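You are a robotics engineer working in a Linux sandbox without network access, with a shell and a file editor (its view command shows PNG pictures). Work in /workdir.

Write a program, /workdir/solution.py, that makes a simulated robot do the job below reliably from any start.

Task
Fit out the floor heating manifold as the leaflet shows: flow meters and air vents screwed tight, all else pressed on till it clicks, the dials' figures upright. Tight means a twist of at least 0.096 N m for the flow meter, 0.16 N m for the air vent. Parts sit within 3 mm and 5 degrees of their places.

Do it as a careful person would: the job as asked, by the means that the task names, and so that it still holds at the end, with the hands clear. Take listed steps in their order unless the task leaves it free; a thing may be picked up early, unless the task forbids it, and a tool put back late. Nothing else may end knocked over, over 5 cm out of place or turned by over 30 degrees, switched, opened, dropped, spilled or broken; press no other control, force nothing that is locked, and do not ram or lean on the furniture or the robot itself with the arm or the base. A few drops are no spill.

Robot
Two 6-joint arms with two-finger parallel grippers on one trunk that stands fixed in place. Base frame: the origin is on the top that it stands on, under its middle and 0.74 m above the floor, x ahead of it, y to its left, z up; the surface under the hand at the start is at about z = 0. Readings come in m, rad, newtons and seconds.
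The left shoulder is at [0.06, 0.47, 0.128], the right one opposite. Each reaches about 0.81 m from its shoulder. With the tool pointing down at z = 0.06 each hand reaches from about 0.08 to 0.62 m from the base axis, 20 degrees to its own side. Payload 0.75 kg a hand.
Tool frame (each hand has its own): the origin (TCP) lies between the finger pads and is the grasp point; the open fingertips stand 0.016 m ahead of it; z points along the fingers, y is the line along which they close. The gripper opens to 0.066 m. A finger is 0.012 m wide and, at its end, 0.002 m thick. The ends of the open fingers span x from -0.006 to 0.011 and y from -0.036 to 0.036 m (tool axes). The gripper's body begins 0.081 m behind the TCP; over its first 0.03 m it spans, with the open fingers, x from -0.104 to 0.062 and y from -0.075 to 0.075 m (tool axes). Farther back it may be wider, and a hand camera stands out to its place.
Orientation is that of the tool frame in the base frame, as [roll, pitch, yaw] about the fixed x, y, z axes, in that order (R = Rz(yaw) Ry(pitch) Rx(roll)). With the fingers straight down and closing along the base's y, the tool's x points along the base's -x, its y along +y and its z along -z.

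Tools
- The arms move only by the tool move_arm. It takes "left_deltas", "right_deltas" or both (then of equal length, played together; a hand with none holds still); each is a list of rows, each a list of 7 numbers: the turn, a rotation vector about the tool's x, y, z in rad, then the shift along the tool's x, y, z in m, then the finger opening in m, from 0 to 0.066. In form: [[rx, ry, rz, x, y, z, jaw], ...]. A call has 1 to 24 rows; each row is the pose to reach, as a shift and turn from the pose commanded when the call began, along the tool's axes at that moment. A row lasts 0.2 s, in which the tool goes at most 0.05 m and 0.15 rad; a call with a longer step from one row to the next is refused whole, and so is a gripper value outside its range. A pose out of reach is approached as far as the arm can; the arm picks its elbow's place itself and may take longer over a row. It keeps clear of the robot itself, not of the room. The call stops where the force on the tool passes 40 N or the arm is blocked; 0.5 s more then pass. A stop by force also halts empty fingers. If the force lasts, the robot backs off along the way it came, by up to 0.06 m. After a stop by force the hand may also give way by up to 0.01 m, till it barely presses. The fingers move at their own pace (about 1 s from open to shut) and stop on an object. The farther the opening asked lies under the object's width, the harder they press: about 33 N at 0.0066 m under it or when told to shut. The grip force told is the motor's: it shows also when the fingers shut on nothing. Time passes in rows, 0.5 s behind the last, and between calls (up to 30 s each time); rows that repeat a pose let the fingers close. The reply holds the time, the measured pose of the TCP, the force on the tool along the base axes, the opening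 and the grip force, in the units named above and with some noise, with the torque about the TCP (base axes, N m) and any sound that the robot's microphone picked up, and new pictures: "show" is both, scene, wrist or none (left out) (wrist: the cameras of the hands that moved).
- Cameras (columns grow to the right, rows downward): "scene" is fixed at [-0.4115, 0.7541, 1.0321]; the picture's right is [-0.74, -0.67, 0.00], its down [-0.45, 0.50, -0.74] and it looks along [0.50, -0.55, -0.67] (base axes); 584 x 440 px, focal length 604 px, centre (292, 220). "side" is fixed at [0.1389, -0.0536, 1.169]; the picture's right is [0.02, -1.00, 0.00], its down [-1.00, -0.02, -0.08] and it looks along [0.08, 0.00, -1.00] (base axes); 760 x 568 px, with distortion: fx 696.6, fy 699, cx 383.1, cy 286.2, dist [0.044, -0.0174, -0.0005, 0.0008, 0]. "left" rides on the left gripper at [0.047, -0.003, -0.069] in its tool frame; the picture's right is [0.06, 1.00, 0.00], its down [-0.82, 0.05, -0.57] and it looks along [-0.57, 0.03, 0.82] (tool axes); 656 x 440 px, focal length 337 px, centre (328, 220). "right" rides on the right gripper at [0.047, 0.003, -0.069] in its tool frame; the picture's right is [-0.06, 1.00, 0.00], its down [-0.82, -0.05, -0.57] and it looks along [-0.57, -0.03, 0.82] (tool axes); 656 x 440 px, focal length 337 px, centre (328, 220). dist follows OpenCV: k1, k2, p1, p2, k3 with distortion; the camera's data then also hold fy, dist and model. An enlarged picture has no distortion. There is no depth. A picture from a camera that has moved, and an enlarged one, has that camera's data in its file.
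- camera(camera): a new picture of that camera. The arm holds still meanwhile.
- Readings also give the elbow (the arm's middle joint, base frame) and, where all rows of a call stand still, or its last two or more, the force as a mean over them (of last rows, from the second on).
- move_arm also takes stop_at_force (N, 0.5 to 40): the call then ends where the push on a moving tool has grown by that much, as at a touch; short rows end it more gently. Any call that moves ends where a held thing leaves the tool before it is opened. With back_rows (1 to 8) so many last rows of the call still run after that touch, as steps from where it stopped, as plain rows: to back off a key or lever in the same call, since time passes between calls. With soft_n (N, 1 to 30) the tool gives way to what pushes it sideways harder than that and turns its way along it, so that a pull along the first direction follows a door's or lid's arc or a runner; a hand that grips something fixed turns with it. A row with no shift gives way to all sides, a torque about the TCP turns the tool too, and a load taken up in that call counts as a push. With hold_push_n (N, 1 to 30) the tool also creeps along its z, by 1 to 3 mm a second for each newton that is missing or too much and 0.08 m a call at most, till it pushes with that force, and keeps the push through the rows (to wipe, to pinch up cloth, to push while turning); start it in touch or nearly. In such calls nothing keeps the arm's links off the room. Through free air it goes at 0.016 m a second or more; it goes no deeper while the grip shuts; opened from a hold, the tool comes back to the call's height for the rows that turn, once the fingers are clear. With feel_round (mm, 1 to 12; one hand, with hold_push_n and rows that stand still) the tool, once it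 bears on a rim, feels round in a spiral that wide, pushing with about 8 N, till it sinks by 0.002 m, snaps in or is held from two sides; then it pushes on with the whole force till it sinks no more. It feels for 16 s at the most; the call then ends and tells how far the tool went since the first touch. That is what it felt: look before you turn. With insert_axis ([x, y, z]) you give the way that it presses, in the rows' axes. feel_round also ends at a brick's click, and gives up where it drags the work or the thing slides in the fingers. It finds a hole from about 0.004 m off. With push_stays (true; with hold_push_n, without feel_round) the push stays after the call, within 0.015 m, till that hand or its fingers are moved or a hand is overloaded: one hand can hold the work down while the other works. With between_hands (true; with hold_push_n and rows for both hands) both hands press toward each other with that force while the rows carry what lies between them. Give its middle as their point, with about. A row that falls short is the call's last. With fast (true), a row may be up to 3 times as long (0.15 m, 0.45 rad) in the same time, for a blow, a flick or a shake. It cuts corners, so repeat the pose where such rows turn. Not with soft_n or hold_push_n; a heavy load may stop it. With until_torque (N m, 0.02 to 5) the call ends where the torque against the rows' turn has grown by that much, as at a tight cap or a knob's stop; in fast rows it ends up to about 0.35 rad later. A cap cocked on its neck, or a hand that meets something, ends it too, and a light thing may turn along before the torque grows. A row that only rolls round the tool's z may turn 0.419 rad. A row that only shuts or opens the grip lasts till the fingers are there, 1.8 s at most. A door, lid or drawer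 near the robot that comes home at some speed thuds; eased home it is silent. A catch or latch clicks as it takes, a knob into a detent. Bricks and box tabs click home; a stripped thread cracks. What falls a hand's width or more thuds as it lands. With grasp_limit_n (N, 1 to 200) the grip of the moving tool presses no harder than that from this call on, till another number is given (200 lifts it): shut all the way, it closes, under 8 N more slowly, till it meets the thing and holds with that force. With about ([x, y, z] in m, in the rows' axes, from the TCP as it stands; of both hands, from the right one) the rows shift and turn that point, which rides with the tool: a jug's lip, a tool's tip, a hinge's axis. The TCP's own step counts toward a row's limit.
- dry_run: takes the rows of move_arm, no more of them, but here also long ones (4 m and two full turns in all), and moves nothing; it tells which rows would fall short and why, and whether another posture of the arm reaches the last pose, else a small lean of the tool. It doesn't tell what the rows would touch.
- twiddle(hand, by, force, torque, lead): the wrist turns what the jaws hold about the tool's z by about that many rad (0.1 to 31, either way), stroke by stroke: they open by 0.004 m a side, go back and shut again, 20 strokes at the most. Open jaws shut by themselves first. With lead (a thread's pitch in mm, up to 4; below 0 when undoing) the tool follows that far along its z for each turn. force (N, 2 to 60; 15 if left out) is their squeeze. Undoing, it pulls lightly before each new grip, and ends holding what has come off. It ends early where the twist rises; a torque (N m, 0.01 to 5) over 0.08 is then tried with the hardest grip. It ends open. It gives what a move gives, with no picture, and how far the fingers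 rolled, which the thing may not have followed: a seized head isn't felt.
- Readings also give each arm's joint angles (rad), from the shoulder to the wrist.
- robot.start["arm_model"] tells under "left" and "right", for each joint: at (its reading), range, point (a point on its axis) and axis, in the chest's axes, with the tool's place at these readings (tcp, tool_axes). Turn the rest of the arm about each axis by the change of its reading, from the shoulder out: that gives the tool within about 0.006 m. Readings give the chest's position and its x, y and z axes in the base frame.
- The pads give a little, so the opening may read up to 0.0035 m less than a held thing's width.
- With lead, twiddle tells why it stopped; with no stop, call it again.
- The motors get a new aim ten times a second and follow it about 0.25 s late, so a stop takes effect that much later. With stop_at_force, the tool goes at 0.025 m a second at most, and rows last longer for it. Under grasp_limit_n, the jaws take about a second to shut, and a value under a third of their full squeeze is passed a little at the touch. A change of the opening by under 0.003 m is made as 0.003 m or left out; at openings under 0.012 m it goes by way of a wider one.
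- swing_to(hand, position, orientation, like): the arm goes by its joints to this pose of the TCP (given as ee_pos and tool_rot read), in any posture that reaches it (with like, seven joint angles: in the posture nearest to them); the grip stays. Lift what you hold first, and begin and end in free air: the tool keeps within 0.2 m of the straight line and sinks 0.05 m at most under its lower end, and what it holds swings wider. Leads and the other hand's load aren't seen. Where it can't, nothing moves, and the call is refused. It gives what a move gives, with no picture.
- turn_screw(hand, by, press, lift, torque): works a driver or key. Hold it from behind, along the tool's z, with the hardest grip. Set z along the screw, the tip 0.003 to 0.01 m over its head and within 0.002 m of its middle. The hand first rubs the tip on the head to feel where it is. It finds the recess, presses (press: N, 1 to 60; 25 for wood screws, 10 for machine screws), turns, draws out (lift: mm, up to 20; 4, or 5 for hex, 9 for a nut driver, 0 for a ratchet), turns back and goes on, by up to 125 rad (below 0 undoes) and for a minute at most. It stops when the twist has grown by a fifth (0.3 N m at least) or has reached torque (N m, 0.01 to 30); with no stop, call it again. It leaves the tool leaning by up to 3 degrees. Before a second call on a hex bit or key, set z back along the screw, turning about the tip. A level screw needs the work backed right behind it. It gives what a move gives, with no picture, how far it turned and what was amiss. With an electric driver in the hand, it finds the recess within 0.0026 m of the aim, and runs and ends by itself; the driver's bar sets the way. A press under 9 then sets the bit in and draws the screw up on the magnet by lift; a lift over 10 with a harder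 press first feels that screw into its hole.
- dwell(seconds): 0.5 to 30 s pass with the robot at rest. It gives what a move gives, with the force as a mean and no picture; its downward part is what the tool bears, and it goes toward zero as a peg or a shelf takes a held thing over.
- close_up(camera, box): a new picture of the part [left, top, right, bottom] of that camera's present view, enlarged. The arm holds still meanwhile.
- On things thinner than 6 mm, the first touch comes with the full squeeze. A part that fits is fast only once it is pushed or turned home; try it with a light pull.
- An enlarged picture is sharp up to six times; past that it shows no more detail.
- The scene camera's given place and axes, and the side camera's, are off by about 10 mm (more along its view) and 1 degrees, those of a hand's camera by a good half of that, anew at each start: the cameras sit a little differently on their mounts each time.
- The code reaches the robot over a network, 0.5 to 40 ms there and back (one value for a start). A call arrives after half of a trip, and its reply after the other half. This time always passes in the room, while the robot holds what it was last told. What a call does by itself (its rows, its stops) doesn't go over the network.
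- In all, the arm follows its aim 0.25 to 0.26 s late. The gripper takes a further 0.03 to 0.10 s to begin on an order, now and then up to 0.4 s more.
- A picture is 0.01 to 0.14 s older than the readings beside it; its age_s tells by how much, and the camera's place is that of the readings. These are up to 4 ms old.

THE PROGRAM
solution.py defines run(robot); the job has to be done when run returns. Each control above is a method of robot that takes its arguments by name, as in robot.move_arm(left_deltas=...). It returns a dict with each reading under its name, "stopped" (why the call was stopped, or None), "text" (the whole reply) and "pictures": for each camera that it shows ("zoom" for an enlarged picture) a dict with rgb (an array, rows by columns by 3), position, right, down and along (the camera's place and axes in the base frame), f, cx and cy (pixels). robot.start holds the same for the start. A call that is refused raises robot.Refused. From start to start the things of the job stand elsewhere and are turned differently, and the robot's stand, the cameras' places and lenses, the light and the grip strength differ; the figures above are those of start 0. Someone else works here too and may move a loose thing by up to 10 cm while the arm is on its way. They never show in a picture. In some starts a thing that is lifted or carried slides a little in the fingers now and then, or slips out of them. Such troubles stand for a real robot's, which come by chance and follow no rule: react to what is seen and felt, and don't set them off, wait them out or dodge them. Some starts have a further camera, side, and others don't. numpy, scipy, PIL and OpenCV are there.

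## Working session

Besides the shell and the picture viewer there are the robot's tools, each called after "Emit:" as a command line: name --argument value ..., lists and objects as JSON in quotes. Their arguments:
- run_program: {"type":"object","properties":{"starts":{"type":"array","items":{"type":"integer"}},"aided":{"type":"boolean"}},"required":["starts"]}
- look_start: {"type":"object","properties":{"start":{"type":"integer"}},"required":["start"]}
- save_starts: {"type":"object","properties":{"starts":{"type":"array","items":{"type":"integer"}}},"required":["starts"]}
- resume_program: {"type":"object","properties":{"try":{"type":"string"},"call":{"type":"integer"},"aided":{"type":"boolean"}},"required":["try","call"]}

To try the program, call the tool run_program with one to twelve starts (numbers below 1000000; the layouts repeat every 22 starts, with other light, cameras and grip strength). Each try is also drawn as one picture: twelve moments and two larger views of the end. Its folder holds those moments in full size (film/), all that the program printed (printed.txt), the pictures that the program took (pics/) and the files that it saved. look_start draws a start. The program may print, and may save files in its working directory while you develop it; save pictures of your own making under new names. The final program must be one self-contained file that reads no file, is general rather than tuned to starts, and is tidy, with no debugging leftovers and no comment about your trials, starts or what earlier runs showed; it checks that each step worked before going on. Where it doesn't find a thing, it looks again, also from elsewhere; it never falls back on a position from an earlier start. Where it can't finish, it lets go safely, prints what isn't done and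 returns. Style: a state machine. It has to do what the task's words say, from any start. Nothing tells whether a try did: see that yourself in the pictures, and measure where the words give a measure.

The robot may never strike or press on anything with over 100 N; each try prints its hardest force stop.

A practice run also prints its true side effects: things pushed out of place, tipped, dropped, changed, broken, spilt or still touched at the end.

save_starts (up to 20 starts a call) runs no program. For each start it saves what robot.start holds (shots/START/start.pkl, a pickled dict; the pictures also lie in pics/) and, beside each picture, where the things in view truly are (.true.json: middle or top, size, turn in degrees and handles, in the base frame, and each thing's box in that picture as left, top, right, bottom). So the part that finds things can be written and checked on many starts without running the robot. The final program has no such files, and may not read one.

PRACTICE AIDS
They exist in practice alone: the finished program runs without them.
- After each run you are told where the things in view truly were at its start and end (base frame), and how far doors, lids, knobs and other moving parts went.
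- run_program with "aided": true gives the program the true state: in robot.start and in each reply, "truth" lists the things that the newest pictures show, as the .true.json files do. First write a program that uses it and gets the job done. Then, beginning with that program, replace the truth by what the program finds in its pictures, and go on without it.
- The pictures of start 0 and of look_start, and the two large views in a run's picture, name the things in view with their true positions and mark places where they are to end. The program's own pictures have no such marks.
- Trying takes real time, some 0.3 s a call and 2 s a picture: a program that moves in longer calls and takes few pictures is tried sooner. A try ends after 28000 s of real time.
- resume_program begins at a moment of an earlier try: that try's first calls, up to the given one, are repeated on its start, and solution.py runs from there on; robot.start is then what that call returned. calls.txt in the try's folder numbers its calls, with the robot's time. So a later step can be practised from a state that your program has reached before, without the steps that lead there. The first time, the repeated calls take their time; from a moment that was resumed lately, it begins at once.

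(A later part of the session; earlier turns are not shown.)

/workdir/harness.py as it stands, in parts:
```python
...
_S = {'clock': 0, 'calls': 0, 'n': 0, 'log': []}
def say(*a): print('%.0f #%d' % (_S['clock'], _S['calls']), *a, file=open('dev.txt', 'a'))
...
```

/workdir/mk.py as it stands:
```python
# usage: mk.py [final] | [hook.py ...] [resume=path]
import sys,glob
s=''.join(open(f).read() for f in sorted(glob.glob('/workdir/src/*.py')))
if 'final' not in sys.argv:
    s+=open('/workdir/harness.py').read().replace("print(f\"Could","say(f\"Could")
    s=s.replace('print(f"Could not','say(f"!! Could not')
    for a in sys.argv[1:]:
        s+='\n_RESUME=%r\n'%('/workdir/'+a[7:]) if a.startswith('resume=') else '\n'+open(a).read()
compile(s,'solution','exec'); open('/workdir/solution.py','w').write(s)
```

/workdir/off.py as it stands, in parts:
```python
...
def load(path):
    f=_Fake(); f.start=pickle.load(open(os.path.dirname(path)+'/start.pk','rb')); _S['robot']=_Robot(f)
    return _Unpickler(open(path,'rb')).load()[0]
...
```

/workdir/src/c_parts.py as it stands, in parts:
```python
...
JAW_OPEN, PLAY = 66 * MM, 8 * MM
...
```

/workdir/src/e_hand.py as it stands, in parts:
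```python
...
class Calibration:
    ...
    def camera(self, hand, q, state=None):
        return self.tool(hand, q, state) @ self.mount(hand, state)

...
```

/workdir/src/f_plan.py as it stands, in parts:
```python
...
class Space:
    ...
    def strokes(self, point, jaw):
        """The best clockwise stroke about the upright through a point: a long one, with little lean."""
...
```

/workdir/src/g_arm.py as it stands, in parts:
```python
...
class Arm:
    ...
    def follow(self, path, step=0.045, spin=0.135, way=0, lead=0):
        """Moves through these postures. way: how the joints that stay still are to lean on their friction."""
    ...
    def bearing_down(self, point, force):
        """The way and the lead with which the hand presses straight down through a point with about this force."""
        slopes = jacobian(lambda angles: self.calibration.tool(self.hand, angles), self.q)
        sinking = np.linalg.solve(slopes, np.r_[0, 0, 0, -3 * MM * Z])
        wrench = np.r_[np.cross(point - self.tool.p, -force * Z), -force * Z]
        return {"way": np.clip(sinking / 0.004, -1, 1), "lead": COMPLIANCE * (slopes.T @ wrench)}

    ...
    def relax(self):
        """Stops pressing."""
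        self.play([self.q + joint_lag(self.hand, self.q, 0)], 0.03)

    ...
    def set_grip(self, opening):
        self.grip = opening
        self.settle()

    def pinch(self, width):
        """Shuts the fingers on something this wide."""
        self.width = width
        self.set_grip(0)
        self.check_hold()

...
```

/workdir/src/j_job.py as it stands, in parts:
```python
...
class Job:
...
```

```bash
cd /workdir && cat h_feel.py; grep -n "turn \|SCREW\|seated\|CHECK" runs/032_start8/dev.txt | cut -c1-140 | head -90
```

```text
_rng=np.random.default_rng(int(_os.getcwd().split('start')[-1]))
def _insert(s):
    seat,arm=s.seat,s.arm; seat.tries+=1
    if seat.mouth > seat.gate:
        arm.line(s.tool_for(seat.mouth + 3 * MM), within=1.2 * MM)
        arm.line(s.tool_for(seat.gate + 8 * MM), step=12 * MM)
    arm.line(s.tool_for(seat.gate + 4 * MM), within=1 * MM)
    if not s.look_at_held(): return s.draw_out()
    off=heading(_rng.uniform(0,7))*2*MM
    arm.line(s.tool_for(seat.gate+2.5*MM,off),within=.5*MM)
    say('      hover',(s.held_end-seat.at(seat.gate).p)*1e3,'meant',off*1e3)
    t=_S['clock']
    arm.command(arm.robot.move_arm,**{arm.hand+'_deltas':[[0]*7]*2},hold_push_n=8 if seat.torque else 12,feel_round=4,insert_axis=(-Z@arm.tool.R).tolist())
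    say('      felt',(s.held_end-seat.at(seat.gate).p)*1e3,'home %.1f'%((seat.home-seat.gate)*1e3),'F',arm.force,'%.0f s'%(_S['clock']-t),arm.clicked)
    arm.aim,arm.in_step=arm.q+joint_lag(arm.hand,arm.q,0),False
    s.look_at_held()
    if s.held_end[2]<seat.gate-3.3*MM or arm.clicked: return State.RELEASE if seat.torque else State.PRESS
    return s.draw_out()
Job.insert=_insert
def _HOOK(job,state,nxt):
    room=job.room
    if state is State.LOCATE:
        room.seats=[room.seats[k] for k in (1,5,8,11,15,18)]
    if job.mishaps>6 or _S['clock']>600 or job.searches>8: return State.END
    return nxt
44:146 #71 CHECK 
46:147 #73     seated flow meter 2 True 0.69 138 [0.3 0.2 0.  0.1 0.1 6.1]
48:147 #73 SCREW flow meter 2
52:165 #83       turn 90 twist -0.05 z 152.0 jaw 14.3 F [-7.6 10.4  0.5] T [-12. -23.   3.]
53:166 #84       turn 10 twist -0.00 z 151.8 jaw 14.3 F [-6.5  8.2  0.5] T [ -6. -21.   7.]
54:174 #89       turn 90 twist -0.08 z 150.7 jaw 14.5 F [-3.5  5.   1.6] T [ 13. -26.   0.]
55:175 #90       turn 10 twist -0.04 z 150.6 jaw 14.5 F [-5.9  6.7  0.1] T [ -9. -33.   7.]
56:184 #95       turn 90 twist -0.04 z 148.9 jaw 14.3 F [-8.2 11.2  1.1] T [  8. -38.   7.]
57:185 #96       turn 10 twist -0.02 z 149.1 jaw 14.3 F [-3.7  4.2 -0.1] T [  2. -24.   5.]
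58:194 #101       turn 90 twist -0.02 z 148.4 jaw 14.5 F [-10.1  11.3   0.2] T [ 12. -30.   7.]
59:195 #102       turn 10 twist -0.00 z 148.3 jaw 14.5 F [-5.   3.9  0.6] T [  3. -25.   7.]
60:203 #107       turn 90 twist 0.02 z 148.4 jaw 14.3 F [-9.4 10.8  1.5] T [ 15. -16.   7.]
61:204 #108       turn 10 twist -0.01 z 148.3 jaw 14.3 F [-3.9  4.4 -0.7] T [  3. -25.   6.]
62:213 #113       turn 90 twist -0.03 z 149.7 jaw 14.5 F [-8.1  9.4  1.1] T [  5. -23.   4.]
63:214 #114       turn 10 twist 0.01 z 149.7 jaw 14.5 F [-4.   5.6  0.7] T [  0. -19.   7.]
64:224 #120       turn 90 twist 0.03 z 147.8 jaw 14.3 F [-4.8  6.3 -0.1] T [  6. -12.   7.]
65:225 #121       turn 10 twist -0.01 z 147.7 jaw 14.3 F [-6.   7.7  0.3] T [  7. -21.   5.]
66:232 #126       turn 50 twist -0.05 z 146.8 jaw 14.4 F [ 4.2 -7.4 -0.9] T [27. -3.  2.]
67:234 #127       turn 50 twist -0.01 z 146.3 jaw 14.4 F [-5.9  5.9  0.5] T [ 12. -31.   8.]
68:243 #133       turn 50 twist -0.07 z 146.6 jaw 14.5 F [ 6.2 -8.1  1.5] T [33. -2.  2.]
69:245 #134       turn 50 twist 0.03 z 146.4 jaw 14.5 F [-5.5  6.3  0.2] T [ 10. -22.  10.]
70:252 #139       turn 50 twist -0.06 z 145.8 jaw 14.4 F [ 7.  -8.4  1.4] T [32.  3.  1.]
71:254 #140       turn 50 twist -0.03 z 145.3 jaw 14.4 F [-8.2  7.9  1.1] T [ -5. -27.   6.]
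72:262 #146       turn 50 twist 0.11 z 146.1 jaw 14.3 F [ 4.7 -5.5 -0.4] T [ -2. -15.  15.]
73:264 #147       turn 50 twist 0.22 z 145.8 jaw 14.3 F [-7.4  7.  -0.3] T [ -6. -29.  34.]
74:275 #154       turn 50 twist 0.10 z 147.2 jaw 14.5 F [ 5.3 -7.4  1.2] T [28. -4. 19.]
75:277 #155       turn 50 twist 0.28 z 146.7 jaw 14.4 F [-4.3  2.2 -0.1] T [  7. -23.  37.]
76:284 #160       turn 50 twist 0.04 z 144.6 jaw 14.5 F [ 1.9 -3.6  0.7] T [44. -8. 18.]
77:286 #161       turn 50 twist 0.21 z 144.1 jaw 14.4 F [-5.4  5.7  0.1] T [ 10. -38.  34.]
78:294 #167       turn 50 twist 0.10 z 146.0 jaw 14.5 F [ 5.3 -8.6  1.6] T [24. -3. 18.]
79:297 #168       turn 50 twist 0.26 z 145.5 jaw 14.4 F [-6.2  6.5 -0.4] T [ -7. -25.  36.]
80:304 #173       turn 50 twist 0.03 z 144.8 jaw 14.5 F [ 0.1 -1.3  0.8] T [ 15. -27.  14.]
81:306 #174       turn 50 twist 0.23 z 144.5 jaw 14.5 F [-6.7  6.   0.2] T [-10. -38.  37.]
82:317 #182       turn 50 twist -0.00 z 144.7 jaw 14.4 F [ 4.5 -5.1  1.5] T [ 25. -11.   9.]
83:319 #183       turn 50 twist 0.23 z 144.4 jaw 14.4 F [-6.8  7.4  0.4] T [  1. -30.  34.]
84:329 #191       turn 50 twist 0.06 z 148.1 jaw 14.5 F [ 5.2 -6.6  1. ] T [21. -8. 14.]
85:331 #192       turn 50 twist 0.21 z 147.6 jaw 14.4 F [-4.6  2.9  0.4] T [ -4. -32.  34.]
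86:339 #197       turn 50 twist -0.04 z 146.1 jaw 14.5 F [ 2.5 -3.4  1.3] T [ 21. -28.   8.]
87:341 #198       turn 50 twist 0.19 z 145.7 jaw 14.4 F [-4.9  4.3  0.6] T [  3. -42.  34.]
88:348 #203       turn 50 twist -0.04 z 144.9 jaw 14.5 F [ 2.8 -3.9 -0.2] T [ 25. -24.   9.]
89:350 #204       turn 50 twist 0.22 z 144.5 jaw 14.5 F [-6.5  5.8 -0.3] T [ 16. -38.  35.]
90:356 #208 CHECK 
92:357 #210     seated flow meter 2 True 0.96 130 [-0.   0.1 -0.   0.2 -0.   0.2]
94:357 #210 SCREW flow meter 2
98:365 #218       turn 50 twist 0.15 z 146.0 jaw 14.5 F [ 4.8 -7.8  1.4] T [22. -4. 22.]
99:367 #219       turn 50 twist 0.25 z 145.6 jaw 14.4 F [-5.5  5.6 -0.1] T [  0. -25.  35.]
100:375 #224       turn 50 twist 0.12 z 145.5 jaw 14.5 F [ 3.7 -5.9  1.8] T [34. -5. 23.]
101:377 #225       turn 50 twist 0.27 z 145.2 jaw 14.5 F [-6.  5.  0.] T [  8. -32.  38.]
102:384 #230       turn 50 twist 0.04 z 145.2 jaw 14.7 F [ 3.6 -5.9  2.4] T [36. -6. 15.]
103:386 #231       turn 50 twist 0.20 z 144.7 jaw 14.5 F [-6.8  7.4  0.3] T [ -4. -40.  34.]
104:394 #237       turn 50 twist 0.13 z 146.5 jaw 14.5 F [ 5.2 -7.8  1.1] T [19. -2. 19.]
105:396 #238       turn 50 twist 0.22 z 146.0 jaw 14.4 F [-6.   5.5  0.5] T [-14. -31.  35.]
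106:404 #243       turn 50 twist 0.13 z 145.9 jaw 14.5 F [ 3.4 -4.9  0.8] T [ 24. -12.  23.]
107:406 #244       turn 50 twist 0.16 z 145.5 jaw 14.4 F [-6.8  5.6 -1.2] T [ -2. -37.  30.]
108:413 #249       turn 50 twist 0.03 z 146.4 jaw 14.7 F [ 1.7 -4.2  3.2] T [50. -8. 19.]
109:415 #250       turn 50 twist 0.21 z 146.0 jaw 14.4 F [-6.3  6.3 -0.6] T [  3. -41.  36.]
110:424 #257       turn 50 twist 0.14 z 146.2 jaw 14.5 F [ 4.6 -7.1  2.1] T [24.  1. 21.]
111:426 #258       turn 50 twist 0.27 z 145.7 jaw 14.3 F [-6.6  6.8 -0.5] T [ -7. -21.  36.]
112:433 #263       turn 50 twist 0.05 z 144.9 jaw 14.5 F [ 2.  -4.4 -2. ] T [ 23. -15.  16.]
113:436 #264       turn 50 twist 0.23 z 144.6 jaw 14.4 F [-6.3  5.7  0.2] T [ -8. -30.  35.]
114:444 #270       turn 50 twist 0.09 z 146.5 jaw 14.5 F [ 3.9 -5.6 -0.3] T [21. -4. 16.]
115:446 #271       turn 50 twist 0.25 z 146.1 jaw 14.4 F [-6.1  5.7 -0.3] T [  0. -30.  37.]
116:453 #276       turn 50 twist 0.02 z 144.5 jaw 14.5 F [ 2.2 -2.9  2.9] T [ 35. -14.  15.]
117:455 #277       turn 50 twist 0.23 z 144.1 jaw 14.5 F [-6.1  5.1 -0.4] T [  6. -38.  37.]
118:470 #287       turn 50 twist 0.11 z 149.6 jaw 14.5 F [ 5.5 -8.1  0.7] T [20. -6. 19.]
119:472 #288       turn 50 twist 0.23 z 149.1 jaw 14.3 F [-5.3  5.2 -0.4] T [-10. -29.  35.]
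120:479 #293       turn 50 twist 0.10 z 148.3 jaw 14.7 F [ 6.5 -7.7  2.4] T [45. -9. 25.]
121:482 #294       turn 50 twist 0.22 z 148.0 jaw 14.4 F [-5.7  5.2 -0.1] T [  6. -32.  34.]
122:489 #299       turn 50 twist 0.14 z 146.0 jaw 14.7 F [ 5.9 -8.1  2.6] T [45. -4. 28.]
123:491 #300       turn 50 twist 0.19 z 145.9 jaw 14.4 F [-5.5  5.2 -0.1] T [  5. -38.  33.]
124:498 #305       turn 50 twist 0.12 z 147.5 jaw 14.9 F [ 2.6 -4.7  0. ] T [ 32. -19.  27.]
125:500 #306       turn 50 twist 0.16 z 146.9 jaw 14.4 F [-6.4  8.5  0.4] T [  2. -32.  28.]
126:509 #312       turn 50 twist 0.13 z 146.3 jaw 14.5 F [ 3.1 -5.5  0.2] T [  9. -18.  21.]
127:511 #313       turn 50 twist 0.26 z 146.1 jaw 14.3 F [-5.1  6.3 -0.4] T [  1. -21.  35.]
128:518 #318       turn 50 twist 0.01 z 144.4 jaw 14.4 F [ 1.9 -3.4  2.3] T [33. -3. 10.]
129:520 #319       turn 50 twist 0.21 z 144.2 jaw 14.3 F [-5.6  5.4 -1.2] T [ -5. -32.  33.]
130:528 #325       turn 50 twist 0.08 z 147.0 jaw 14.5 F [ 4.  -6.5  0.2] T [ 23. -10.  17.]
131:530 #326       turn 50 twist 0.27 z 146.4 jaw 14.4 F [-5.   3.9 -0.1] T [  3. -25.  37.]
132:538 #332       turn 50 twist 0.12 z 146.3 jaw 14.5 F [ 4.3 -7.5  1.1] T [22.  2. 18.]
133:541 #333       turn 50 twist 0.23 z 145.9 jaw 14.3 F [-5.5  4.6  0.1] T [ -8. -25.  33.]
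134:546 #337 CHECK 
136:547 #339     seated flow meter 2 True 0.96 131 [-0.   0.1 -0.   0.1 -0.2  0.3]
138:547 #339 SCREW flow meter 2
142:561 #349       turn 50 twist 0.08 z 144.4 jaw 14.4 F [ 3.3 -5.7  0.7] T [ 16. -13.  16.]
143:563 #350       turn 50 twist 0.28 z 144.2 jaw 14.3 F [-7.   7.5  0.6] T [ -1. -23.  37.]
144:577 #360       turn 50 twist -0.00 z 145.0 jaw 14.4 F [ 4.1 -5.4  2.3] T [33. -6. 10.]
145:579 #361       turn 50 twist 0.26 z 145.0 jaw 14.3 F [-6.5  6.6  0.5] T [ -3. -30.  38.]
146:588 #367       turn 50 twist 0.10 z 146.4 jaw 14.5 F [ 4.4 -7.1  2.2] T [23. -3. 18.]
147:590 #368       turn 50 twist 0.24 z 145.9 jaw 14.4 F [-6.3  6.5 -0.1] T [ -9. -29.  36.]
148:601 #376       turn 50 twist 0.12 z 144.6 jaw 14.4 F [ 4.  -6.   0.6] T [14. -1. 17.]
```

```bash
cd /workdir && ls runs/032_start8 | grep -v "^[ojv][0-9]" ; ls runs/032_start8/j*.pk | tr '\n' ' '; sed -n 47,52p runs/032_start8/dev.txt | cut -c1-200; python3 -c "
import json;d=json.load(open('shots/8/pics/000_scene.true.json'));print(json.dumps(d)[:900])"; for s in 3 4 10; do echo == $s; grep "turn \|SCREW\|seated\|!!\|strokes" runs/032_start$s/dev.txt | cut -c1-130 | head -70; done
```

```text
calls.txt
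dev.txt
film
film.png
moves.pk
pics
printed.txt
solution.py
start.pk
runs/032_start8/j0000.pk runs/032_start8/j0022.pk runs/032_start8/j0026.pk runs/032_start8/j0037.pk runs/032_start8/j0041.pk runs/032_start8/j0053.pk runs/032_start8/j0068.pk runs/032_start8/j0071.pk runs/032_start8/j0073.pk runs/032_start8/j0208.pk runs/032_start8/j0210.pk runs/032_start8/j0337.pk runs/032_start8/j0339.pk 147 #73 PLAN 
147 #73 SCREW flow meter 2
147 #73     strokes left lean -22 angle 100
147 #73     strokes right lean -32 angle 120
155 #78     look l 0.83 325 [-0.1 -0.   0.1 -0.3 -0.1  0.6]
165 #83       turn 90 twist -0.05 z 152.0 jaw 14.3 F [-7.6 10.4  0.5] T [-12. -23.   3.]
{"time_s": 0.0, "things": [{"name": "flow meter", "centre": [0.238, 0.311, 0.011], "size": [0.024, 0.024, 0.062], "yaw": 151.0, "tilt": 96, "foot_top_z": [-0.009, 0.031], "box": [276, 350, 289, 363]}, {"name": "locking collar", "centre": [0.114, -0.184, 0.008], "size": [0.033, 0.033, 0.016], "yaw": -118.0, "tilt": 0, "foot_top_z": [0.0, 0.016], "box": [429, 223, 444, 238]}, {"name": "adapter ring", "centre": [0.185, -0.155, 0.006], "size": [0.036, 0.036, 0.012], "yaw": 154.0, "tilt": 0, "foot_top_z": [0.0, 0.012], "box": [398, 217, 413, 232]}, {"name": "valve actuator", "centre": [0.146, -0.337, 0.026], "size": [0.044, 0.044, 0.052], "yaw": -67.0, "tilt": 0, "foot_top_z": [0.0, 0.052], "box": [445, 168, 466, 192]}, {"name": "flow meter", "centre": [0.41, 0.203, 0.011], "size": [0.024, 0.024, 0.062], "yaw": 66.0, "tilt": 96, "foot_top_z": [-0.007, 0.028]}, {"name": "locking collar", "cent
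== 3
106 #74 !! Could not put the part into its seat: stopped: stopped in row 2 (left hand): it sank and bears again, or is held from t
148 #100     seated flow meter 2 True 0.92 93 [ 0.2 -0.1  0.  -0.2 -0.   5.6]
148 #100 SCREW flow meter 2
148 #100     strokes left lean 0 angle 330
148 #100     strokes right lean -32 angle 100
159 #109       turn 90 twist 0.00 z 150.5 jaw 14.4 F [-0.2  0.   0. ] T [-12.  -1.   0.]
160 #110       turn 90 twist 0.08 z 150.0 jaw 14.4 F [ 5.2 -4.3  2.9] T [10. 24.  8.]
162 #111       turn 90 twist 0.01 z 149.6 jaw 14.4 F [ 5.5 -8.5  6.5] T [31. 20.  1.]
164 #112       turn 60 twist 0.02 z 149.4 jaw 14.4 F [ 6.5 -7.7  6.3] T [16. 19.  2.]
172 #117       turn 90 twist 0.05 z 149.1 jaw 14.4 F [ 0.7 -2.2  0.2] T [10. 10.  5.]
174 #118       turn 90 twist -0.01 z 148.7 jaw 14.4 F [ 3.  -4.9  3.4] T [10. 14. -1.]
176 #119       turn 90 twist 0.03 z 148.1 jaw 14.4 F [-3.4  3.1  0.3] T [-9. 10.  3.]
177 #120       turn 60 twist 0.02 z 147.8 jaw 14.4 F [ 3.4 -4.8  2.8] T [ 6. 12.  2.]
186 #125       turn 90 twist 0.07 z 149.4 jaw 14.4 F [ 3.1 -5.4  3.1] T [26. 15.  7.]
187 #126       turn 50 twist 0.03 z 149.3 jaw 14.4 F [ 4.2 -4.6  2.7] T [ 1. 13.  3.]
189 #127       turn 50 twist 0.02 z 149.0 jaw 14.4 F [ 1.7 -5.   3.6] T [10. 32.  2.]
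190 #128       turn 50 twist 0.07 z 148.7 jaw 14.4 F [ 0.5 -0.2  0.5] T [11. 30.  7.]
191 #129       turn 50 twist 0.06 z 148.2 jaw 14.4 F [-0.1 -0.2  2.4] T [1. 4. 6.]
193 #130       turn 40 twist -0.00 z 147.9 jaw 14.4 F [ 3.5 -4.5  5.1] T [17.  9.  0.]
203 #137       turn 50 twist -0.02 z 147.3 jaw 14.4 F [ 0.3 -0.1  2.2] T [ 5.  0. -2.]
204 #138       turn 50 twist 0.12 z 146.7 jaw 14.1 F [ 1.  -2.6  3.7] T [-12.  -6.  12.]
206 #139       turn 50 twist 0.24 z 146.4 jaw 14.4 F [ 4.  -5.9  5.7] T [12.  5. 24.]
207 #140       turn 20 twist 0.27 z 146.3 jaw 14.4 F [ 4.4 -6.1  5.6] T [ 9.  9. 27.]
210 #145     seated flow meter 2 True 0.95 126 [-0.   0.  -0.   0.1 -0.2 -0.5]
264 #181 !! Could not put the part into its seat: stopped: stopped in row 2 (right hand): it sank and bears again, or is held from
268 #186     seated locking collar 2 True 0.77 101 [-1.3  0.5 -0.  -0.3 -0.3  0.9]
312 #216 !! Could not put the part into its seat: stopped: stopped in row 2 (left hand): it sank and bears again, or is held from 
344 #235 !! Could not put the part into its seat: stopped: stopped in row 2 (left hand): it sank and bears again, or is held from 
382 #261     seated air vent on the flow bar True 0.89 116 [ 0.5  0.  -0.  -0.  -0.2  4.6]
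382 #261 SCREW air vent on the flow bar
382 #261     strokes left lean -32 angle 50
382 #261     strokes right lean 0 angle 320
398 #271       turn 90 twist 0.05 z 151.1 jaw 28.8 F [ 0.7 -0.2  2.4] T [-2. 22.  5.]
400 #272       turn 90 twist 0.09 z 150.9 jaw 28.8 F [-1.8 -4.   0.2] T [30.  3.  9.]
402 #273       turn 90 twist 0.03 z 150.8 jaw 28.8 F [ 0.1 -1.1 -0.8] T [28. -5.  2.]
403 #274       turn 50 twist 0.05 z 150.7 jaw 28.8 F [-2.9 -3.7  0.8] T [ 18. -15.   5.]
419 #284       turn 90 twist 0.07 z 155.9 jaw 28.8 F [ 0.8 -0.7  0.4] T [-11.  28.   7.]
421 #285       turn 90 twist 0.04 z 155.7 jaw 28.8 F [-2.3 -4.3  0.4] T [36.  7.  4.]
423 #286       turn 90 twist 0.07 z 155.8 jaw 28.8 F [ 0.2 -1.5 -0.3] T [8. 5. 7.]
424 #287       turn 50 twist 0.07 z 155.5 jaw 28.8 F [-1.8 -2.5  0.9] T [-4. 13.  7.]
435 #294       turn 90 twist 0.04 z 148.6 jaw 28.8 F [-2.2 -4.3 -0.2] T [  4. -16.   4.]
436 #295       turn 50 twist 0.03 z 148.4 jaw 28.8 F [-2.6 -2.5  0.1] T [14. 11.  3.]
438 #296       turn 50 twist -0.01 z 148.3 jaw 28.8 F [-2.5 -4.4 -0.2] T [34. -2. -1.]
439 #297       turn 50 twist 0.02 z 148.4 jaw 28.8 F [-4.4 -4.7  0.5] T [ 58. -24.   1.]
440 #298       turn 50 twist 0.04 z 148.1 jaw 29.1 F [-1.3 -3.6 -0.7] T [0. 0. 4.]
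441 #299       turn 30 twist 0.06 z 148.0 jaw 28.8 F [-2.5 -2.4  0.2] T [20. 11.  5.]
452 #306       turn 50 twist 0.01 z 147.0 jaw 28.8 F [-0.9 -1.2 -0.4] T [23. -4.  1.]
453 #307       turn 50 twist 0.03 z 147.2 jaw 28.8 F [-4.1 -5.9 -0.5] T [ 29. -22.   3.]
454 #308       turn 50 twist 0.52 z 146.9 jaw 28.8 F [-2.2 -4.7 -0.3] T [ 4. -4. 52.]
456 #309       turn 20 twist 0.28 z 147.2 jaw 28.8 F [-3.1 -4.8  0.4] T [ 3. -5. 28.]
460 #314     seated air vent on the flow bar True 0.71 143 [-1.5  0.7 -0.   0.6 -0.5 -3.6]
502 #344 !! Could not put the part into its seat: stopped: stopped in row 2 (right hand): it sank and bears again, or is held from
522 #360 !! Could not put the part into its seat: stopped: stopped in row 2 (right hand): it sank and bears again, or is held from
542 #377 !! Could not put the part into its seat: stopped: stopped in row 2 (right hand): it sank and bears again, or is held from
542 #377 {'troute': 1, 'tfollow': 1, 'tlook': 7, 'tscan': 16, 'tchoose': 1, 'tline': 1, 'tsight_held': 2, 'tsight_seated': 0, 'tst
== 4
100 #56     seated flow meter 2 False 0.18 126 [-1.5 -1.8 -0.  -4.  -0.8 -1.5]
103 #60     seated flow meter 2 False 0.19 122 [-4.2 -7.1 -0.1 -4.3  2.7 -1.1]
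203 #124     seated flow meter 2 True 0.91 115 [ 0.2 -0.   0.  -0.1  0.2  5.1]
203 #124 SCREW flow meter 2
203 #124     strokes left lean 0 angle 330
203 #124     strokes right lean -32 angle 100
218 #134       turn 90 twist 0.04 z 148.5 jaw 14.6 F [-0.3  0.1 -1.2] T [-1. -5.  4.]
220 #135       turn 90 twist 0.04 z 147.6 jaw 14.6 F [ 2.4 -3.1  2.1] T [11. -1.  3.]
221 #136       turn 90 twist 0.06 z 147.2 jaw 14.6 F [ 1.1 -2.   2.8] T [8. 0. 5.]
223 #137       turn 60 twist 0.03 z 147.2 jaw 14.6 F [-0.6  0.  -0.8] T [ -8. -12.   4.]
232 #142       turn 90 twist 0.04 z 147.0 jaw 14.6 F [ 4.1 -4.8  4.6] T [13. 15.  3.]
233 #143       turn 90 twist 0.04 z 146.5 jaw 14.6 F [-2.1  2.5 -0.3] T [-20.   5.   5.]
235 #144       turn 90 twist 0.00 z 145.9 jaw 14.6 F [ 3.2 -1.8  6.7] T [20. 27. -2.]
237 #145       turn 60 twist 0.03 z 145.7 jaw 14.6 F [ 3.8 -3.4  5.2] T [10. 20.  2.]
246 #151       turn 90 twist 0.09 z 147.3 jaw 14.6 F [ 1.3 -3.3  2. ] T [ -9. -10.  10.]
248 #152       turn 50 twist 0.03 z 147.1 jaw 14.6 F [ 0.5 -1.7  1.5] T [-7. -4.  4.]
249 #153       turn 50 twist 0.03 z 147.0 jaw 14.6 F [ 1.3 -4.7  5.7] T [13. 10.  2.]
250 #154       turn 50 twist 0.02 z 146.7 jaw 14.6 F [ 0.6 -0.3  2.6] T [-9.  3.  2.]
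251 #155       turn 50 twist 0.04 z 146.4 jaw 14.6 F [ 3.4 -3.8  5.1] T [11.  0.  3.]
253 #156       turn 40 twist 0.05 z 146.3 jaw 14.6 F [-0.2 -0.4  0.4] T [1. 7. 5.]
261 #161       turn 50 twist 0.17 z 147.0 jaw 14.2 F [ 2.6 -4.5  6.3] T [ 9. 22. 16.]
262 #162       turn 20 twist 0.27 z 146.6 jaw 14.6 F [ 2.7 -4.8  4.3] T [12.  3. 26.]
266 #167     seated flow meter 2 True 0.97 127 [ 0.2 -0.   0.   0.2  0.3 -0.6]
309 #196 !! Could not put the part into its seat: stopped: stopped in row 2 (right hand): it sank and bears again, or is held from
344 #219 !! Could not put the part into its seat: stopped: stopped in row 2 (right hand): it sank and bears again, or is held from
348 #224     seated locking collar 2 True 0.81 101 [-0.6  0.9 -0.  -0.2  0.   0.3]
406 #271 !! Could not put the part into its seat: stopped: stopped in row 2 (right hand): it sank and bears again, or is held from
425 #287 !! Could not put the part into its seat: stopped: stopped in row 2 (right hand): it sank and bears again, or is held from
445 #303 !! Could not put the part into its seat: stopped: stopped in row 2 (right hand): it sank and bears again, or is held from
496 #342 !! Could not put the part into its seat: stopped: stopped in row 2 (right hand): it sank and bears again, or is held from
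515 #356 !! Could not put the part into its seat: stopped: stopped in row 2 (right hand): it sank and bears again, or is held from
515 #356 {'troute': 1, 'tfollow': 1, 'tlook': 8, 'tscan': 18, 'tchoose': 3, 'tline': 1, 'tsight_held': 2, 'tsight_seated': 0, 'tst
== 10
81 #48 !! Could not put the part into its seat: stopped: stopped in row 2 (left hand): it sank and bears again, or is held from tw
116 #70     seated flow meter 2 True 0.52 126 [-0.2 -1.1 -0.  -0.3 -0.   6.5]
116 #70 SCREW flow meter 2
116 #70     strokes left lean 42 angle 30
116 #70     strokes right lean 0 angle 320
131 #79       turn 90 twist 0.04 z 150.9 jaw 14.4 F [ 3.   2.7 -0.5] T [-15.   7.   3.]
133 #80       turn 90 twist 0.01 z 150.6 jaw 14.4 F [0.4 0.8 2.1] T [-9.  6.  1.]
134 #81       turn 90 twist 0.06 z 149.9 jaw 14.4 F [-0.4  0.4  2.3] T [-21.  20.   5.]
136 #82       turn 50 twist 0.03 z 149.7 jaw 14.4 F [-2.5 -0.6  1.2] T [-12.   5.   2.]
147 #89       turn 90 twist 0.02 z 149.5 jaw 14.4 F [2.2 2.1 4.6] T [-1. 10.  2.]
149 #90       turn 90 twist 0.02 z 149.3 jaw 14.4 F [-4.4 -3.1  0.7] T [15. -4.  3.]
151 #91       turn 90 twist 0.00 z 148.6 jaw 14.4 F [1.9 2.6 6.5] T [-3.  5.  0.]
152 #92       turn 50 twist 0.02 z 148.3 jaw 14.4 F [0.1 0.7 2.8] T [0. 7. 2.]
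164 #100       turn 90 twist 0.06 z 148.9 jaw 14.4 F [-2.4 -1.8  2.6] T [ 13. -16.   7.]
166 #101       turn 50 twist 0.07 z 148.5 jaw 14.1 F [0.  1.4 5.8] T [-4. 14.  6.]
167 #102       turn 50 twist 0.06 z 148.6 jaw 14.4 F [-0.1  0.8  0.8] T [ 4. 25.  5.]
168 #103       turn 50 twist 0.05 z 148.1 jaw 14.4 F [1.5 1.4 1.2] T [ 4. 23.  4.]
170 #104       turn 50 twist 0.02 z 148.0 jaw 14.4 F [3.1 2.  0. ] T [-10.  15.   1.]
171 #105       turn 30 twist -0.00 z 147.9 jaw 14.4 F [0.4 0.5 0.4] T [-2. 19. -1.]
185 #115       turn 50 twist 0.06 z 146.2 jaw 14.4 F [-0.2  2.   0.9] T [ 9. 18.  6.]
187 #116       turn 50 twist 0.09 z 146.0 jaw 14.4 F [1.1 0.6 0.6] T [-20.  19.   8.]
188 #117       turn 50 twist 0.20 z 146.0 jaw 14.4 F [1.6 2.4 2.3] T [-6. 16. 19.]
189 #118       turn 20 twist 0.34 z 145.8 jaw 14.4 F [ 0.8  0.  -0.3] T [ 1. 17. 34.]
193 #123     seated flow meter 2 True 0.94 127 [0.1 0.  0.  0.1 0.1 0.1]
235 #153 !! Could not put the part into its seat: stopped: stopped in row 2 (right hand): it sank and bears again, or is held from
239 #158     seated locking collar 2 True 0.69 100 [-2.5  2.1 -0.  -0.4 -0.3 -0.5]
289 #188     seated air vent on the flow bar True 0.74 134 [-1.  -0.8  0.  -0.7  0.1  4.4]
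289 #188 SCREW air vent on the flow bar
289 #188     strokes left lean 0 angle 0
289 #188     strokes right lean 0 angle 330
299 #195       turn 90 twist 0.08 z 149.2 jaw 28.8 F [3.5 1.9 3.7] T [-25.  36.   6.]
301 #196       turn 90 twist 0.02 z 148.9 jaw 28.8 F [2.6 1.8 6.3] T [-27.   2.   1.]
303 #197       turn 90 twist 0.06 z 148.5 jaw 28.8 F [2.7 1.7 6.2] T [-31.  30.   4.]
304 #198       turn 60 twist 0.04 z 148.2 jaw 28.8 F [1.3 1.  4.5] T [-3. 24.  3.]
314 #204       turn 90 twist 0.03 z 150.7 jaw 28.8 F [-0.2  0.   4.4] T [  4. -11.   3.]
316 #205       turn 90 twist 0.06 z 150.3 jaw 28.8 F [3.3 0.2 7.6] T [-18.  20.   5.]
318 #206       turn 90 twist 0.07 z 150.1 jaw 28.8 F [2.5 1.6 7.3] T [-7. 37.  6.]
319 #207       turn 60 twist 0.02 z 149.8 jaw 28.8 F [3.7 1.3 5.9] T [10. 30.  1.]
328 #212       turn 90 twist 0.06 z 149.6 jaw 28.8 F [3.4 1.6 5.1] T [-25.  30.   4.]
330 #213       turn 50 twist 0.03 z 149.4 jaw 28.8 F [2.6 1.  4.2] T [ 8. 42.  2.]
331 #214       turn 50 twist 0.01 z 149.1 jaw 28.8 F [1.4 0.8 6.5] T [-8.  0.  1.]
332 #215       turn 50 twist 0.03 z 148.9 jaw 28.8 F [3.1 1.3 3.4] T [-29.  14.   2.]
334 #216       turn 50 twist 0.01 z 148.7 jaw 28.8 F [2.7 1.1 4.3] T [-4. 38. -1.]
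335 #217       turn 40 twist 0.03 z 148.5 jaw 28.8 F [2.3 2.4 8.7] T [-17.  20.   2.]
343 #222       turn 50 twist 0.04 z 148.7 jaw 28.8 F [2.1 1.8 4.6] T [-23.   7.   3.]
345 #223       turn 50 twist 0.44 z 148.2 jaw 28.8 F [2.5 1.3 2.7] T [-11.   8.  43.]
346 #224       turn 20 twist 0.25 z 147.7 jaw 28.8 F [1.4 0.8 3.3] T [-3.  6. 25.]
350 #229     seated air vent on the flow bar True 0.78 143 [-0.9  0.1 -0.  -0.1 -0.2 -1.8]
397 #260     seated adapter ring 2 True 0.62 115 [-3.4  2.5  0.  -0.2  0.3  0.2]
433 #283 !! Could not put the part into its seat: stopped: stopped in row 2 (right hand): it sank and bears again, or is held from
447 #296 !! Could not put the part into its seat: stopped: stopped in row 2 (right hand): it sank and bears again, or is held from
471 #312 !! Could not put the part into its seat: stopped: stopped in row 2 (right hand): it sank and bears again, or is held from
535 #353 !! Could not put the part into its seat: stopped: stopped in row 2 (right hand): it sank and bears again, or is held from
539 #358     seated valve actuator 2 True 0.79 265 [-0.2  0.2 -0.   0.1  0.1  0.2]
586 #392 !! Could not put the part into its seat: stopped: stopped in row 2 (left hand): it sank and bears again, or is held from 
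586 #392 {'troute': 1, 'tfollow': 1, 'tlook': 9, 'tscan': 16, 'tchoose': 0, 'tline': 1, 'tsight_held': 2, 'tsight_seated': 0, 'tst
```

```bash
cd /workdir && grep -h "heard" runs/*/dev.txt | sed 's/.*heard/heard/' | cut -c1-60 | sort | uniq -c; grep -n -A4 -B3 "twist 0.52" runs/032_start3/dev.txt | cut -c1-250; grep -n -A4 -B3 "twist 0.44" runs/032_start10/dev.txt | cut -c1-250; grep -h "jaw 2[89]" runs/0[23]*/dev.txt | grep "turn" | awk '{ if ($6>0.12) print }' | cut -c1-100 | head -40; tail -5 runs/032_start3/calls.txt; ls runs/032_start3/o*seated*
```

```text
      4 heard: snap', 'stopped in row 2 (right hand): it sank and be
     18 heard: snap']
      2 heard: thud']
189-441 #299       turn 30 twist 0.06 z 148.0 jaw 28.8 F [-2.5 -2.4  0.2] T [20. 11.  5.]
190-452 #306       turn 50 twist 0.01 z 147.0 jaw 28.8 F [-0.9 -1.2 -0.4] T [23. -4.  1.]
191-453 #307       turn 50 twist 0.03 z 147.2 jaw 28.8 F [-4.1 -5.9 -0.5] T [ 29. -22.   3.]
192:454 #308       turn 50 twist 0.52 z 146.9 jaw 28.8 F [-2.2 -4.7 -0.3] T [ 4. -4. 52.]
193-456 #309       turn 20 twist 0.28 z 147.2 jaw 28.8 F [-3.1 -4.8  0.4] T [ 3. -5. 28.]
194-459 #312 CHECK 
195-460 #314     look r 0.83 192 [ 0.   0.1  0.1 -0.2 -0.2 -0.5]
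196-460 #314     seated air vent on the flow bar True 0.71 143 [-1.5  0.7 -0.   0.6 -0.5 -3.6]
143-334 #216       turn 50 twist 0.01 z 148.7 jaw 28.8 F [2.7 1.1 4.3] T [-4. 38. -1.]
144-335 #217       turn 40 twist 0.03 z 148.5 jaw 28.8 F [2.3 2.4 8.7] T [-17.  20.   2.]
145-343 #222       turn 50 twist 0.04 z 148.7 jaw 28.8 F [2.1 1.8 4.6] T [-23.   7.   3.]
146:345 #223       turn 50 twist 0.44 z 148.2 jaw 28.8 F [2.5 1.3 2.7] T [-11.   8.  43.]
147-346 #224       turn 20 twist 0.25 z 147.7 jaw 28.8 F [1.4 0.8 3.3] T [-3.  6. 25.]
148-349 #227 CHECK 
149-350 #229     look r 0.82 629 [ 0.   0.  -0.  -0.3  0.   0.3]
150-350 #229     seated air vent on the flow bar True 0.78 143 [-0.9  0.1 -0.  -0.1 -0.2 -1.8]
116 #81       turn 80 twist 0.58 z 145.2 jaw 28.9 F [4.4 4.9 0.7] T [-14.   9.  57.]
118 #82       turn 80 twist 0.31 z 145.5 jaw 28.9 F [ 1.   0.3 -0.1] T [ 4. -6. 31.]
127 #88       turn 80 twist 0.38 z 147.2 jaw 28.9 F [3.3 4.6 5.3] T [-15.   3.  37.]
129 #89       turn 80 twist 0.57 z 147.0 jaw 28.9 F [1.3 1.1 0.1] T [-2.  5. 57.]
130 #90       turn 80 twist 0.26 z 147.2 jaw 28.9 F [-0.1  1.4 -0.3] T [ 6. -1. 26.]
239 #172       turn 90 twist 0.18 z 131.3 jaw 28.6 F [ 0.8  1.6 -0.2] T [-12.   5.  18.]
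240 #173       turn 80 twist 0.26 z 132.3 jaw 28.9 F [-1.2 -1.4  0.8] T [ 3. -6. 26.]
242 #174       turn 80 twist 0.50 z 131.9 jaw 28.9 F [1.8 1.6 5. ] T [-18.   4.  49.]
244 #175       turn 80 twist 0.36 z 132.5 jaw 28.9 F [1.2 2.  0.4] T [ 10. -11.  36.]
182 #131       turn 50 twist 0.38 z 146.2 jaw 28.6 F [2.4 0.2 6.6] T [-13.   3.  38.]
183 #132       turn 20 twist 0.28 z 146.0 jaw 28.9 F [ 0.4 -0.4  2.4] T [18. -2. 28.]
299 #231       turn 50 twist 0.24 z 146.1 jaw 29.0 F [ 0.6 -0.7  9.4] T [ 2. 19. 24.]
300 #232       turn 50 twist 0.40 z 145.0 jaw 29.0 F [1.7 1.2 5.9] T [-15.  12.  39.]
301 #233       turn 20 twist 0.34 z 144.5 jaw 29.0 F [2.6 1.7 6.6] T [-15.   5.  33.]
179 #138       turn 50 twist 0.31 z 146.2 jaw 28.8 F [-2.6 -3.9  6. ] T [ 23. -36.  30.]
180 #139       turn 20 twist 0.46 z 145.7 jaw 28.5 F [-3.2 -5.5  6.1] T [17. -3. 46.]
154 #110       turn 50 twist 0.50 z 147.3 jaw 28.8 F [ 0.7 -1.   4.9] T [ 1.  8. 50.]
155 #111       turn 20 twist 0.31 z 147.2 jaw 29.0 F [2.7 0.6 5.5] T [-8. 14. 30.]
345 #223       turn 50 twist 0.44 z 148.2 jaw 28.8 F [2.5 1.3 2.7] T [-11.   8.  43.]
346 #224       turn 20 twist 0.25 z 147.7 jaw 28.8 F [1.4 0.8 3.3] T [-3.  6. 25.]
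454 #308       turn 50 twist 0.52 z 146.9 jaw 28.8 F [-2.2 -4.7 -0.3] T [ 4. -4. 52.]
456 #309       turn 20 twist 0.28 z 147.2 jaw 28.8 F [-3.1 -4.8  0.4] T [ 3. -5. 28.]
373 531.9 s move_arm
374 533.8 s move_arm
375 535.1 s move_arm
376 537.2 s move_arm
377 541.9 s move_arm
runs/032_start3/o0100_seated.jpg
runs/032_start3/o0145_seated.jpg
runs/032_start3/o0186_seated.jpg
runs/032_start3/o0261_seated.jpg
runs/032_start3/o0314_seated.jpg
```

```bash
cd /workdir && cat mont.py; python3 mont.py v/a.png 2 1.5 runs/032_start3/o0261_seated.jpg runs/032_start3/o0314_seated.jpg runs/032_start10/o0188_seated.jpg runs/032_start10/o0229_seated.jpg; cat off.py
```

```text
import sys,glob
from PIL import Image, ImageDraw
def mont(fs,out,cols=2,scale=1.0,label=True):
    ims=[f if isinstance(f,Image.Image) else (Image.open(f) if isinstance(f,str) else Image.fromarray(f)) for f in fs]
    w=max(i.width for i in ims); h=max(i.height for i in ims)
    w=int(w*scale); h=int(h*scale)
    W=Image.new('RGB',(w*min(cols,len(ims)),h*((len(ims)+cols-1)//cols)))
    for k,i in enumerate(ims):
        i=i.convert('RGB').resize((int(i.width*scale),int(i.height*scale)),Image.LANCZOS)
        if label: ImageDraw.Draw(i).text((3,3),fs[k].split('/')[-1] if isinstance(fs[k],str) else str(k),fill=(255,255,0))
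        W.paste(i,((k%cols)*w,(k//cols)*h))
    W.save(out)
if __name__=='__main__':
    mont(sys.argv[4:],sys.argv[1],int(sys.argv[2]),float(sys.argv[3]))
# offline: load a job checkpoint with the present source
import glob as _g, pickle, time, json, sys, os
exec(compile(''.join(open(f).read() for f in sorted(_g.glob('/workdir/src/*.py')))+open('/workdir/harness.py').read(),'all_src','exec'))
from mont import mont
def say(*a): print(*a)
class _Fake:
    Refused=KeyError
def load(path):
    f=_Fake(); f.start=pickle.load(open(os.path.dirname(path)+'/start.pk','rb')); _S['robot']=_Robot(f)
    return _Unpickler(open(path,'rb')).load()[0]
def loadview(path):
    d=pickle.load(open(path,'rb'))
    v=View(dict(rgb=d['rgb'],f=d['f'],cx=d['centre'][0]+.5,cy=d['centre'][1]+.5),Pose(*d['cam'])); T=Pose(*d['tool'])
    for k in finger_hulls(d['jaw']): v.hide(T(k),3)
    return v,d
COL={'dark':(255,0,255),'red':(0,255,0),'blue':(255,255,0),'brass':(0,255,255),'white':(255,0,0),'wood':(0,0,255),'bright':(255,0,0)}
def draw(v,E,s=1,im=None):
    if im is None: im=cv2.resize(v.rgb,None,fx=s,fy=s,interpolation=cv2.INTER_CUBIC)
    E,px,n=v.trace(E)
    for p,m in zip(px,E.material): cv2.circle(im,tuple(((p+.5)*s*16-8).round().astype(int).tolist()),14,COL.get(MATERIALS[m],(255,128,0)),-1,cv2.LINE_AA,4)
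    return im
```

View /workdir/v/a.png

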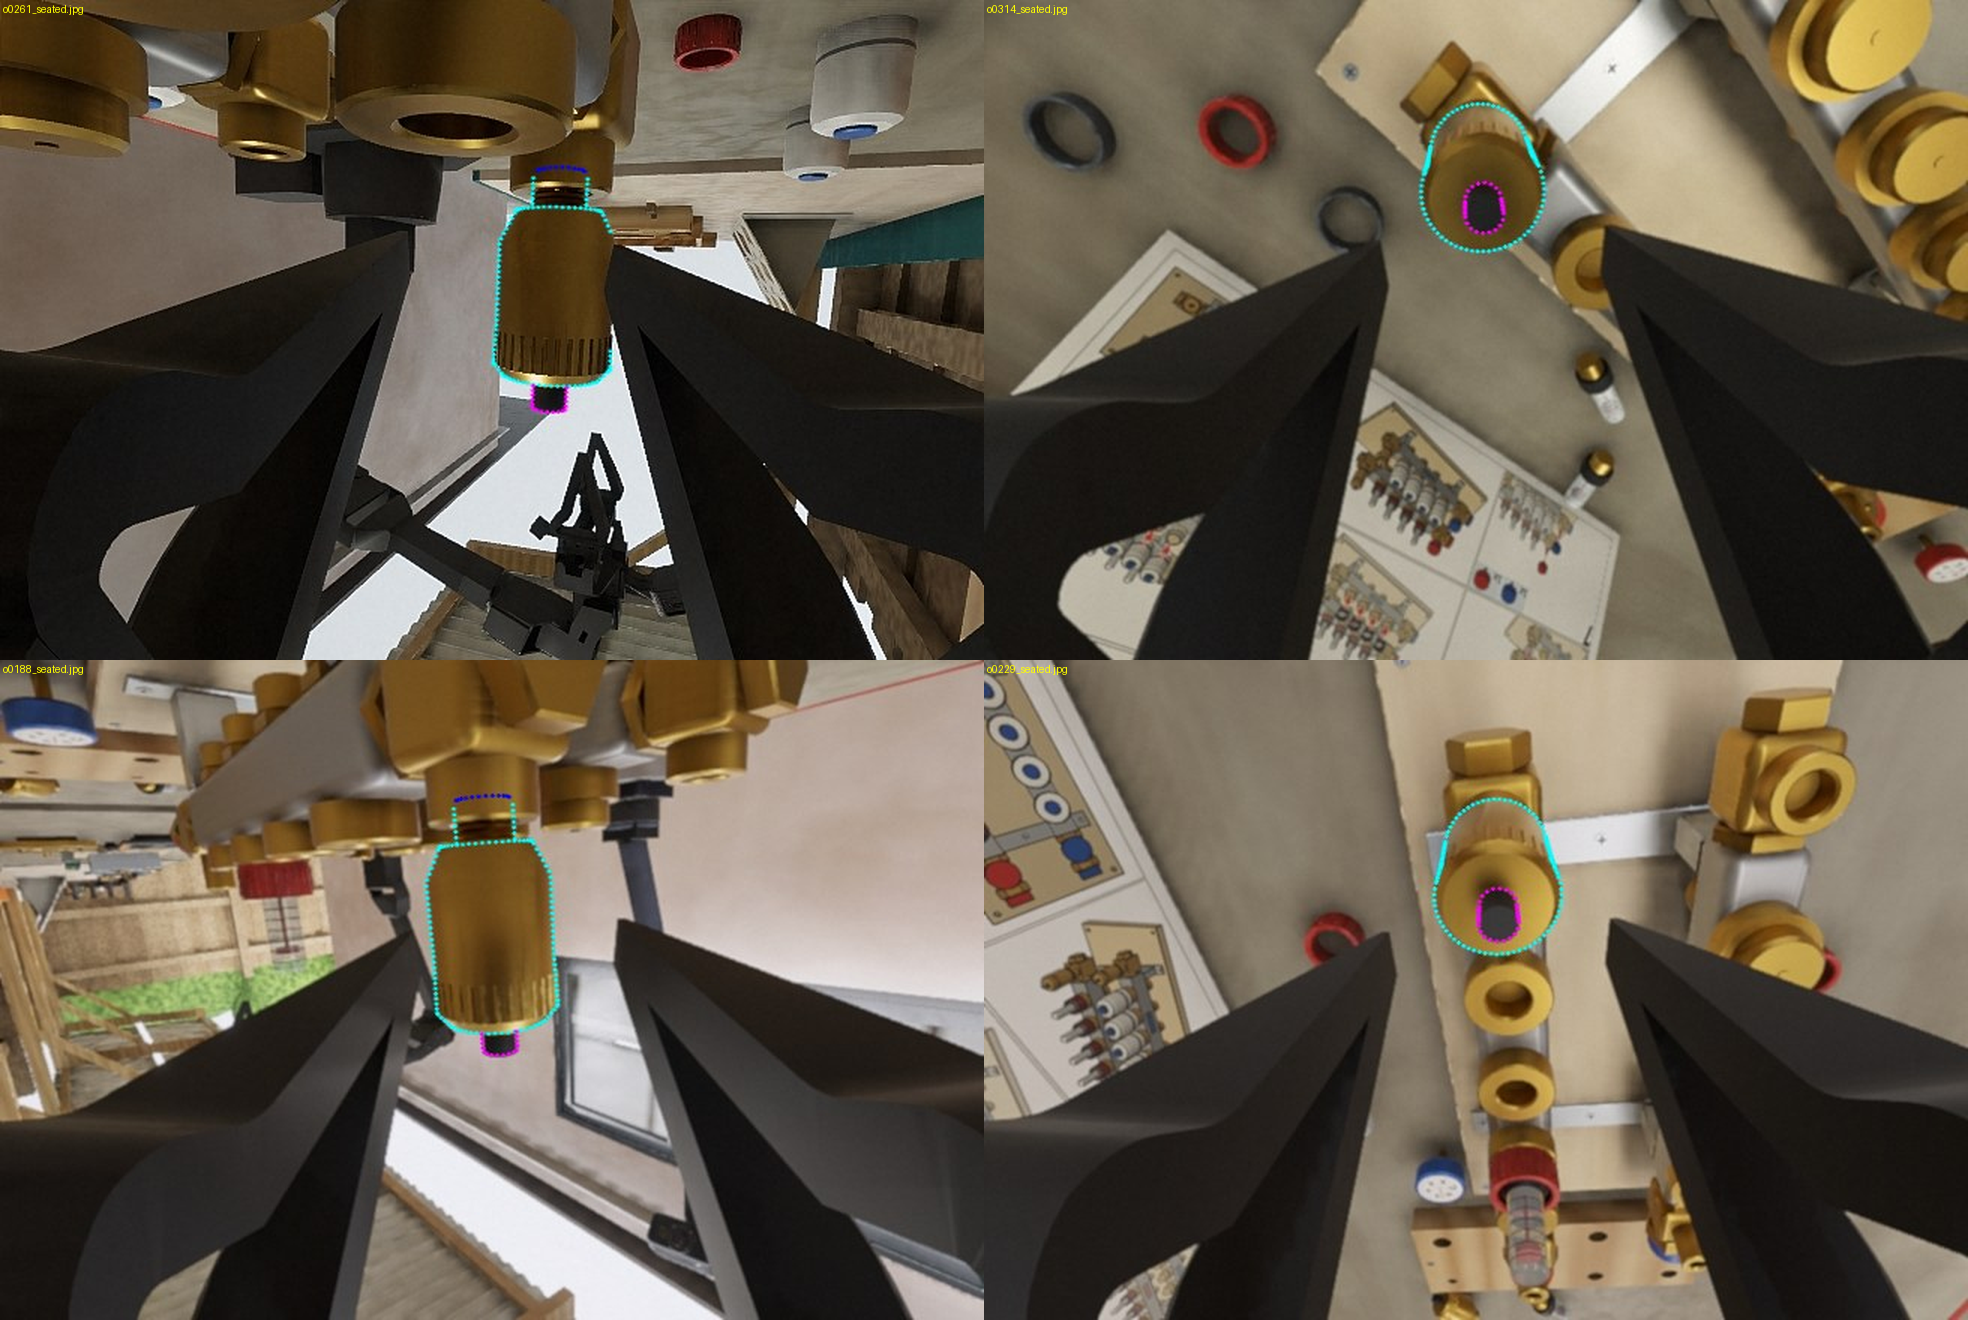

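```bash
cd /workdir && cat > h_twist.py <<'EOF'
def _yaw(s):
    r=s.room.robot.camera(camera=s.arm.hand)
    tr=r['truth']; tr=tr['things'] if isinstance(tr,dict) else tr
    if isinstance(tr,dict): tr=sum([v['things'] if isinstance(v,dict) else v for v in tr.values()],[])
    return [(t['yaw'],t['centre'][2]) for t in tr if t['name']=='flow meter' and t['centre'][2]>.1][:1]
def _stroke(s,strokes,point):
    arm,seat,path=s.arm,s.seat,strokes.path
    say('   before',_yaw(s))
    arm.pinch(seat.kind.width); say('   pinched',_yaw(s))
    for done in range(len(path)-1):
        arm.follow(arm.q+path[done+1:done+2]-path[done],spin=strokes.spin,**arm.bearing_down(point,3))
        say('   yaw',_yaw(s),'lag',(arm.aim-arm.q)*1e3)
    arm.relax(); say('   relaxed',_yaw(s))
    arm.set_grip(seat.kind.width+1.5*PLAY); say('   open',_yaw(s))
    _S['n']+=1
    if _S['n']==2: raise SystemError
    return len(path)-1
Job.stroke=_stroke
EOF
python3 mk.py h_twist.py resume=runs/032_start8/j0210.pk
```

```text
(no output)
```

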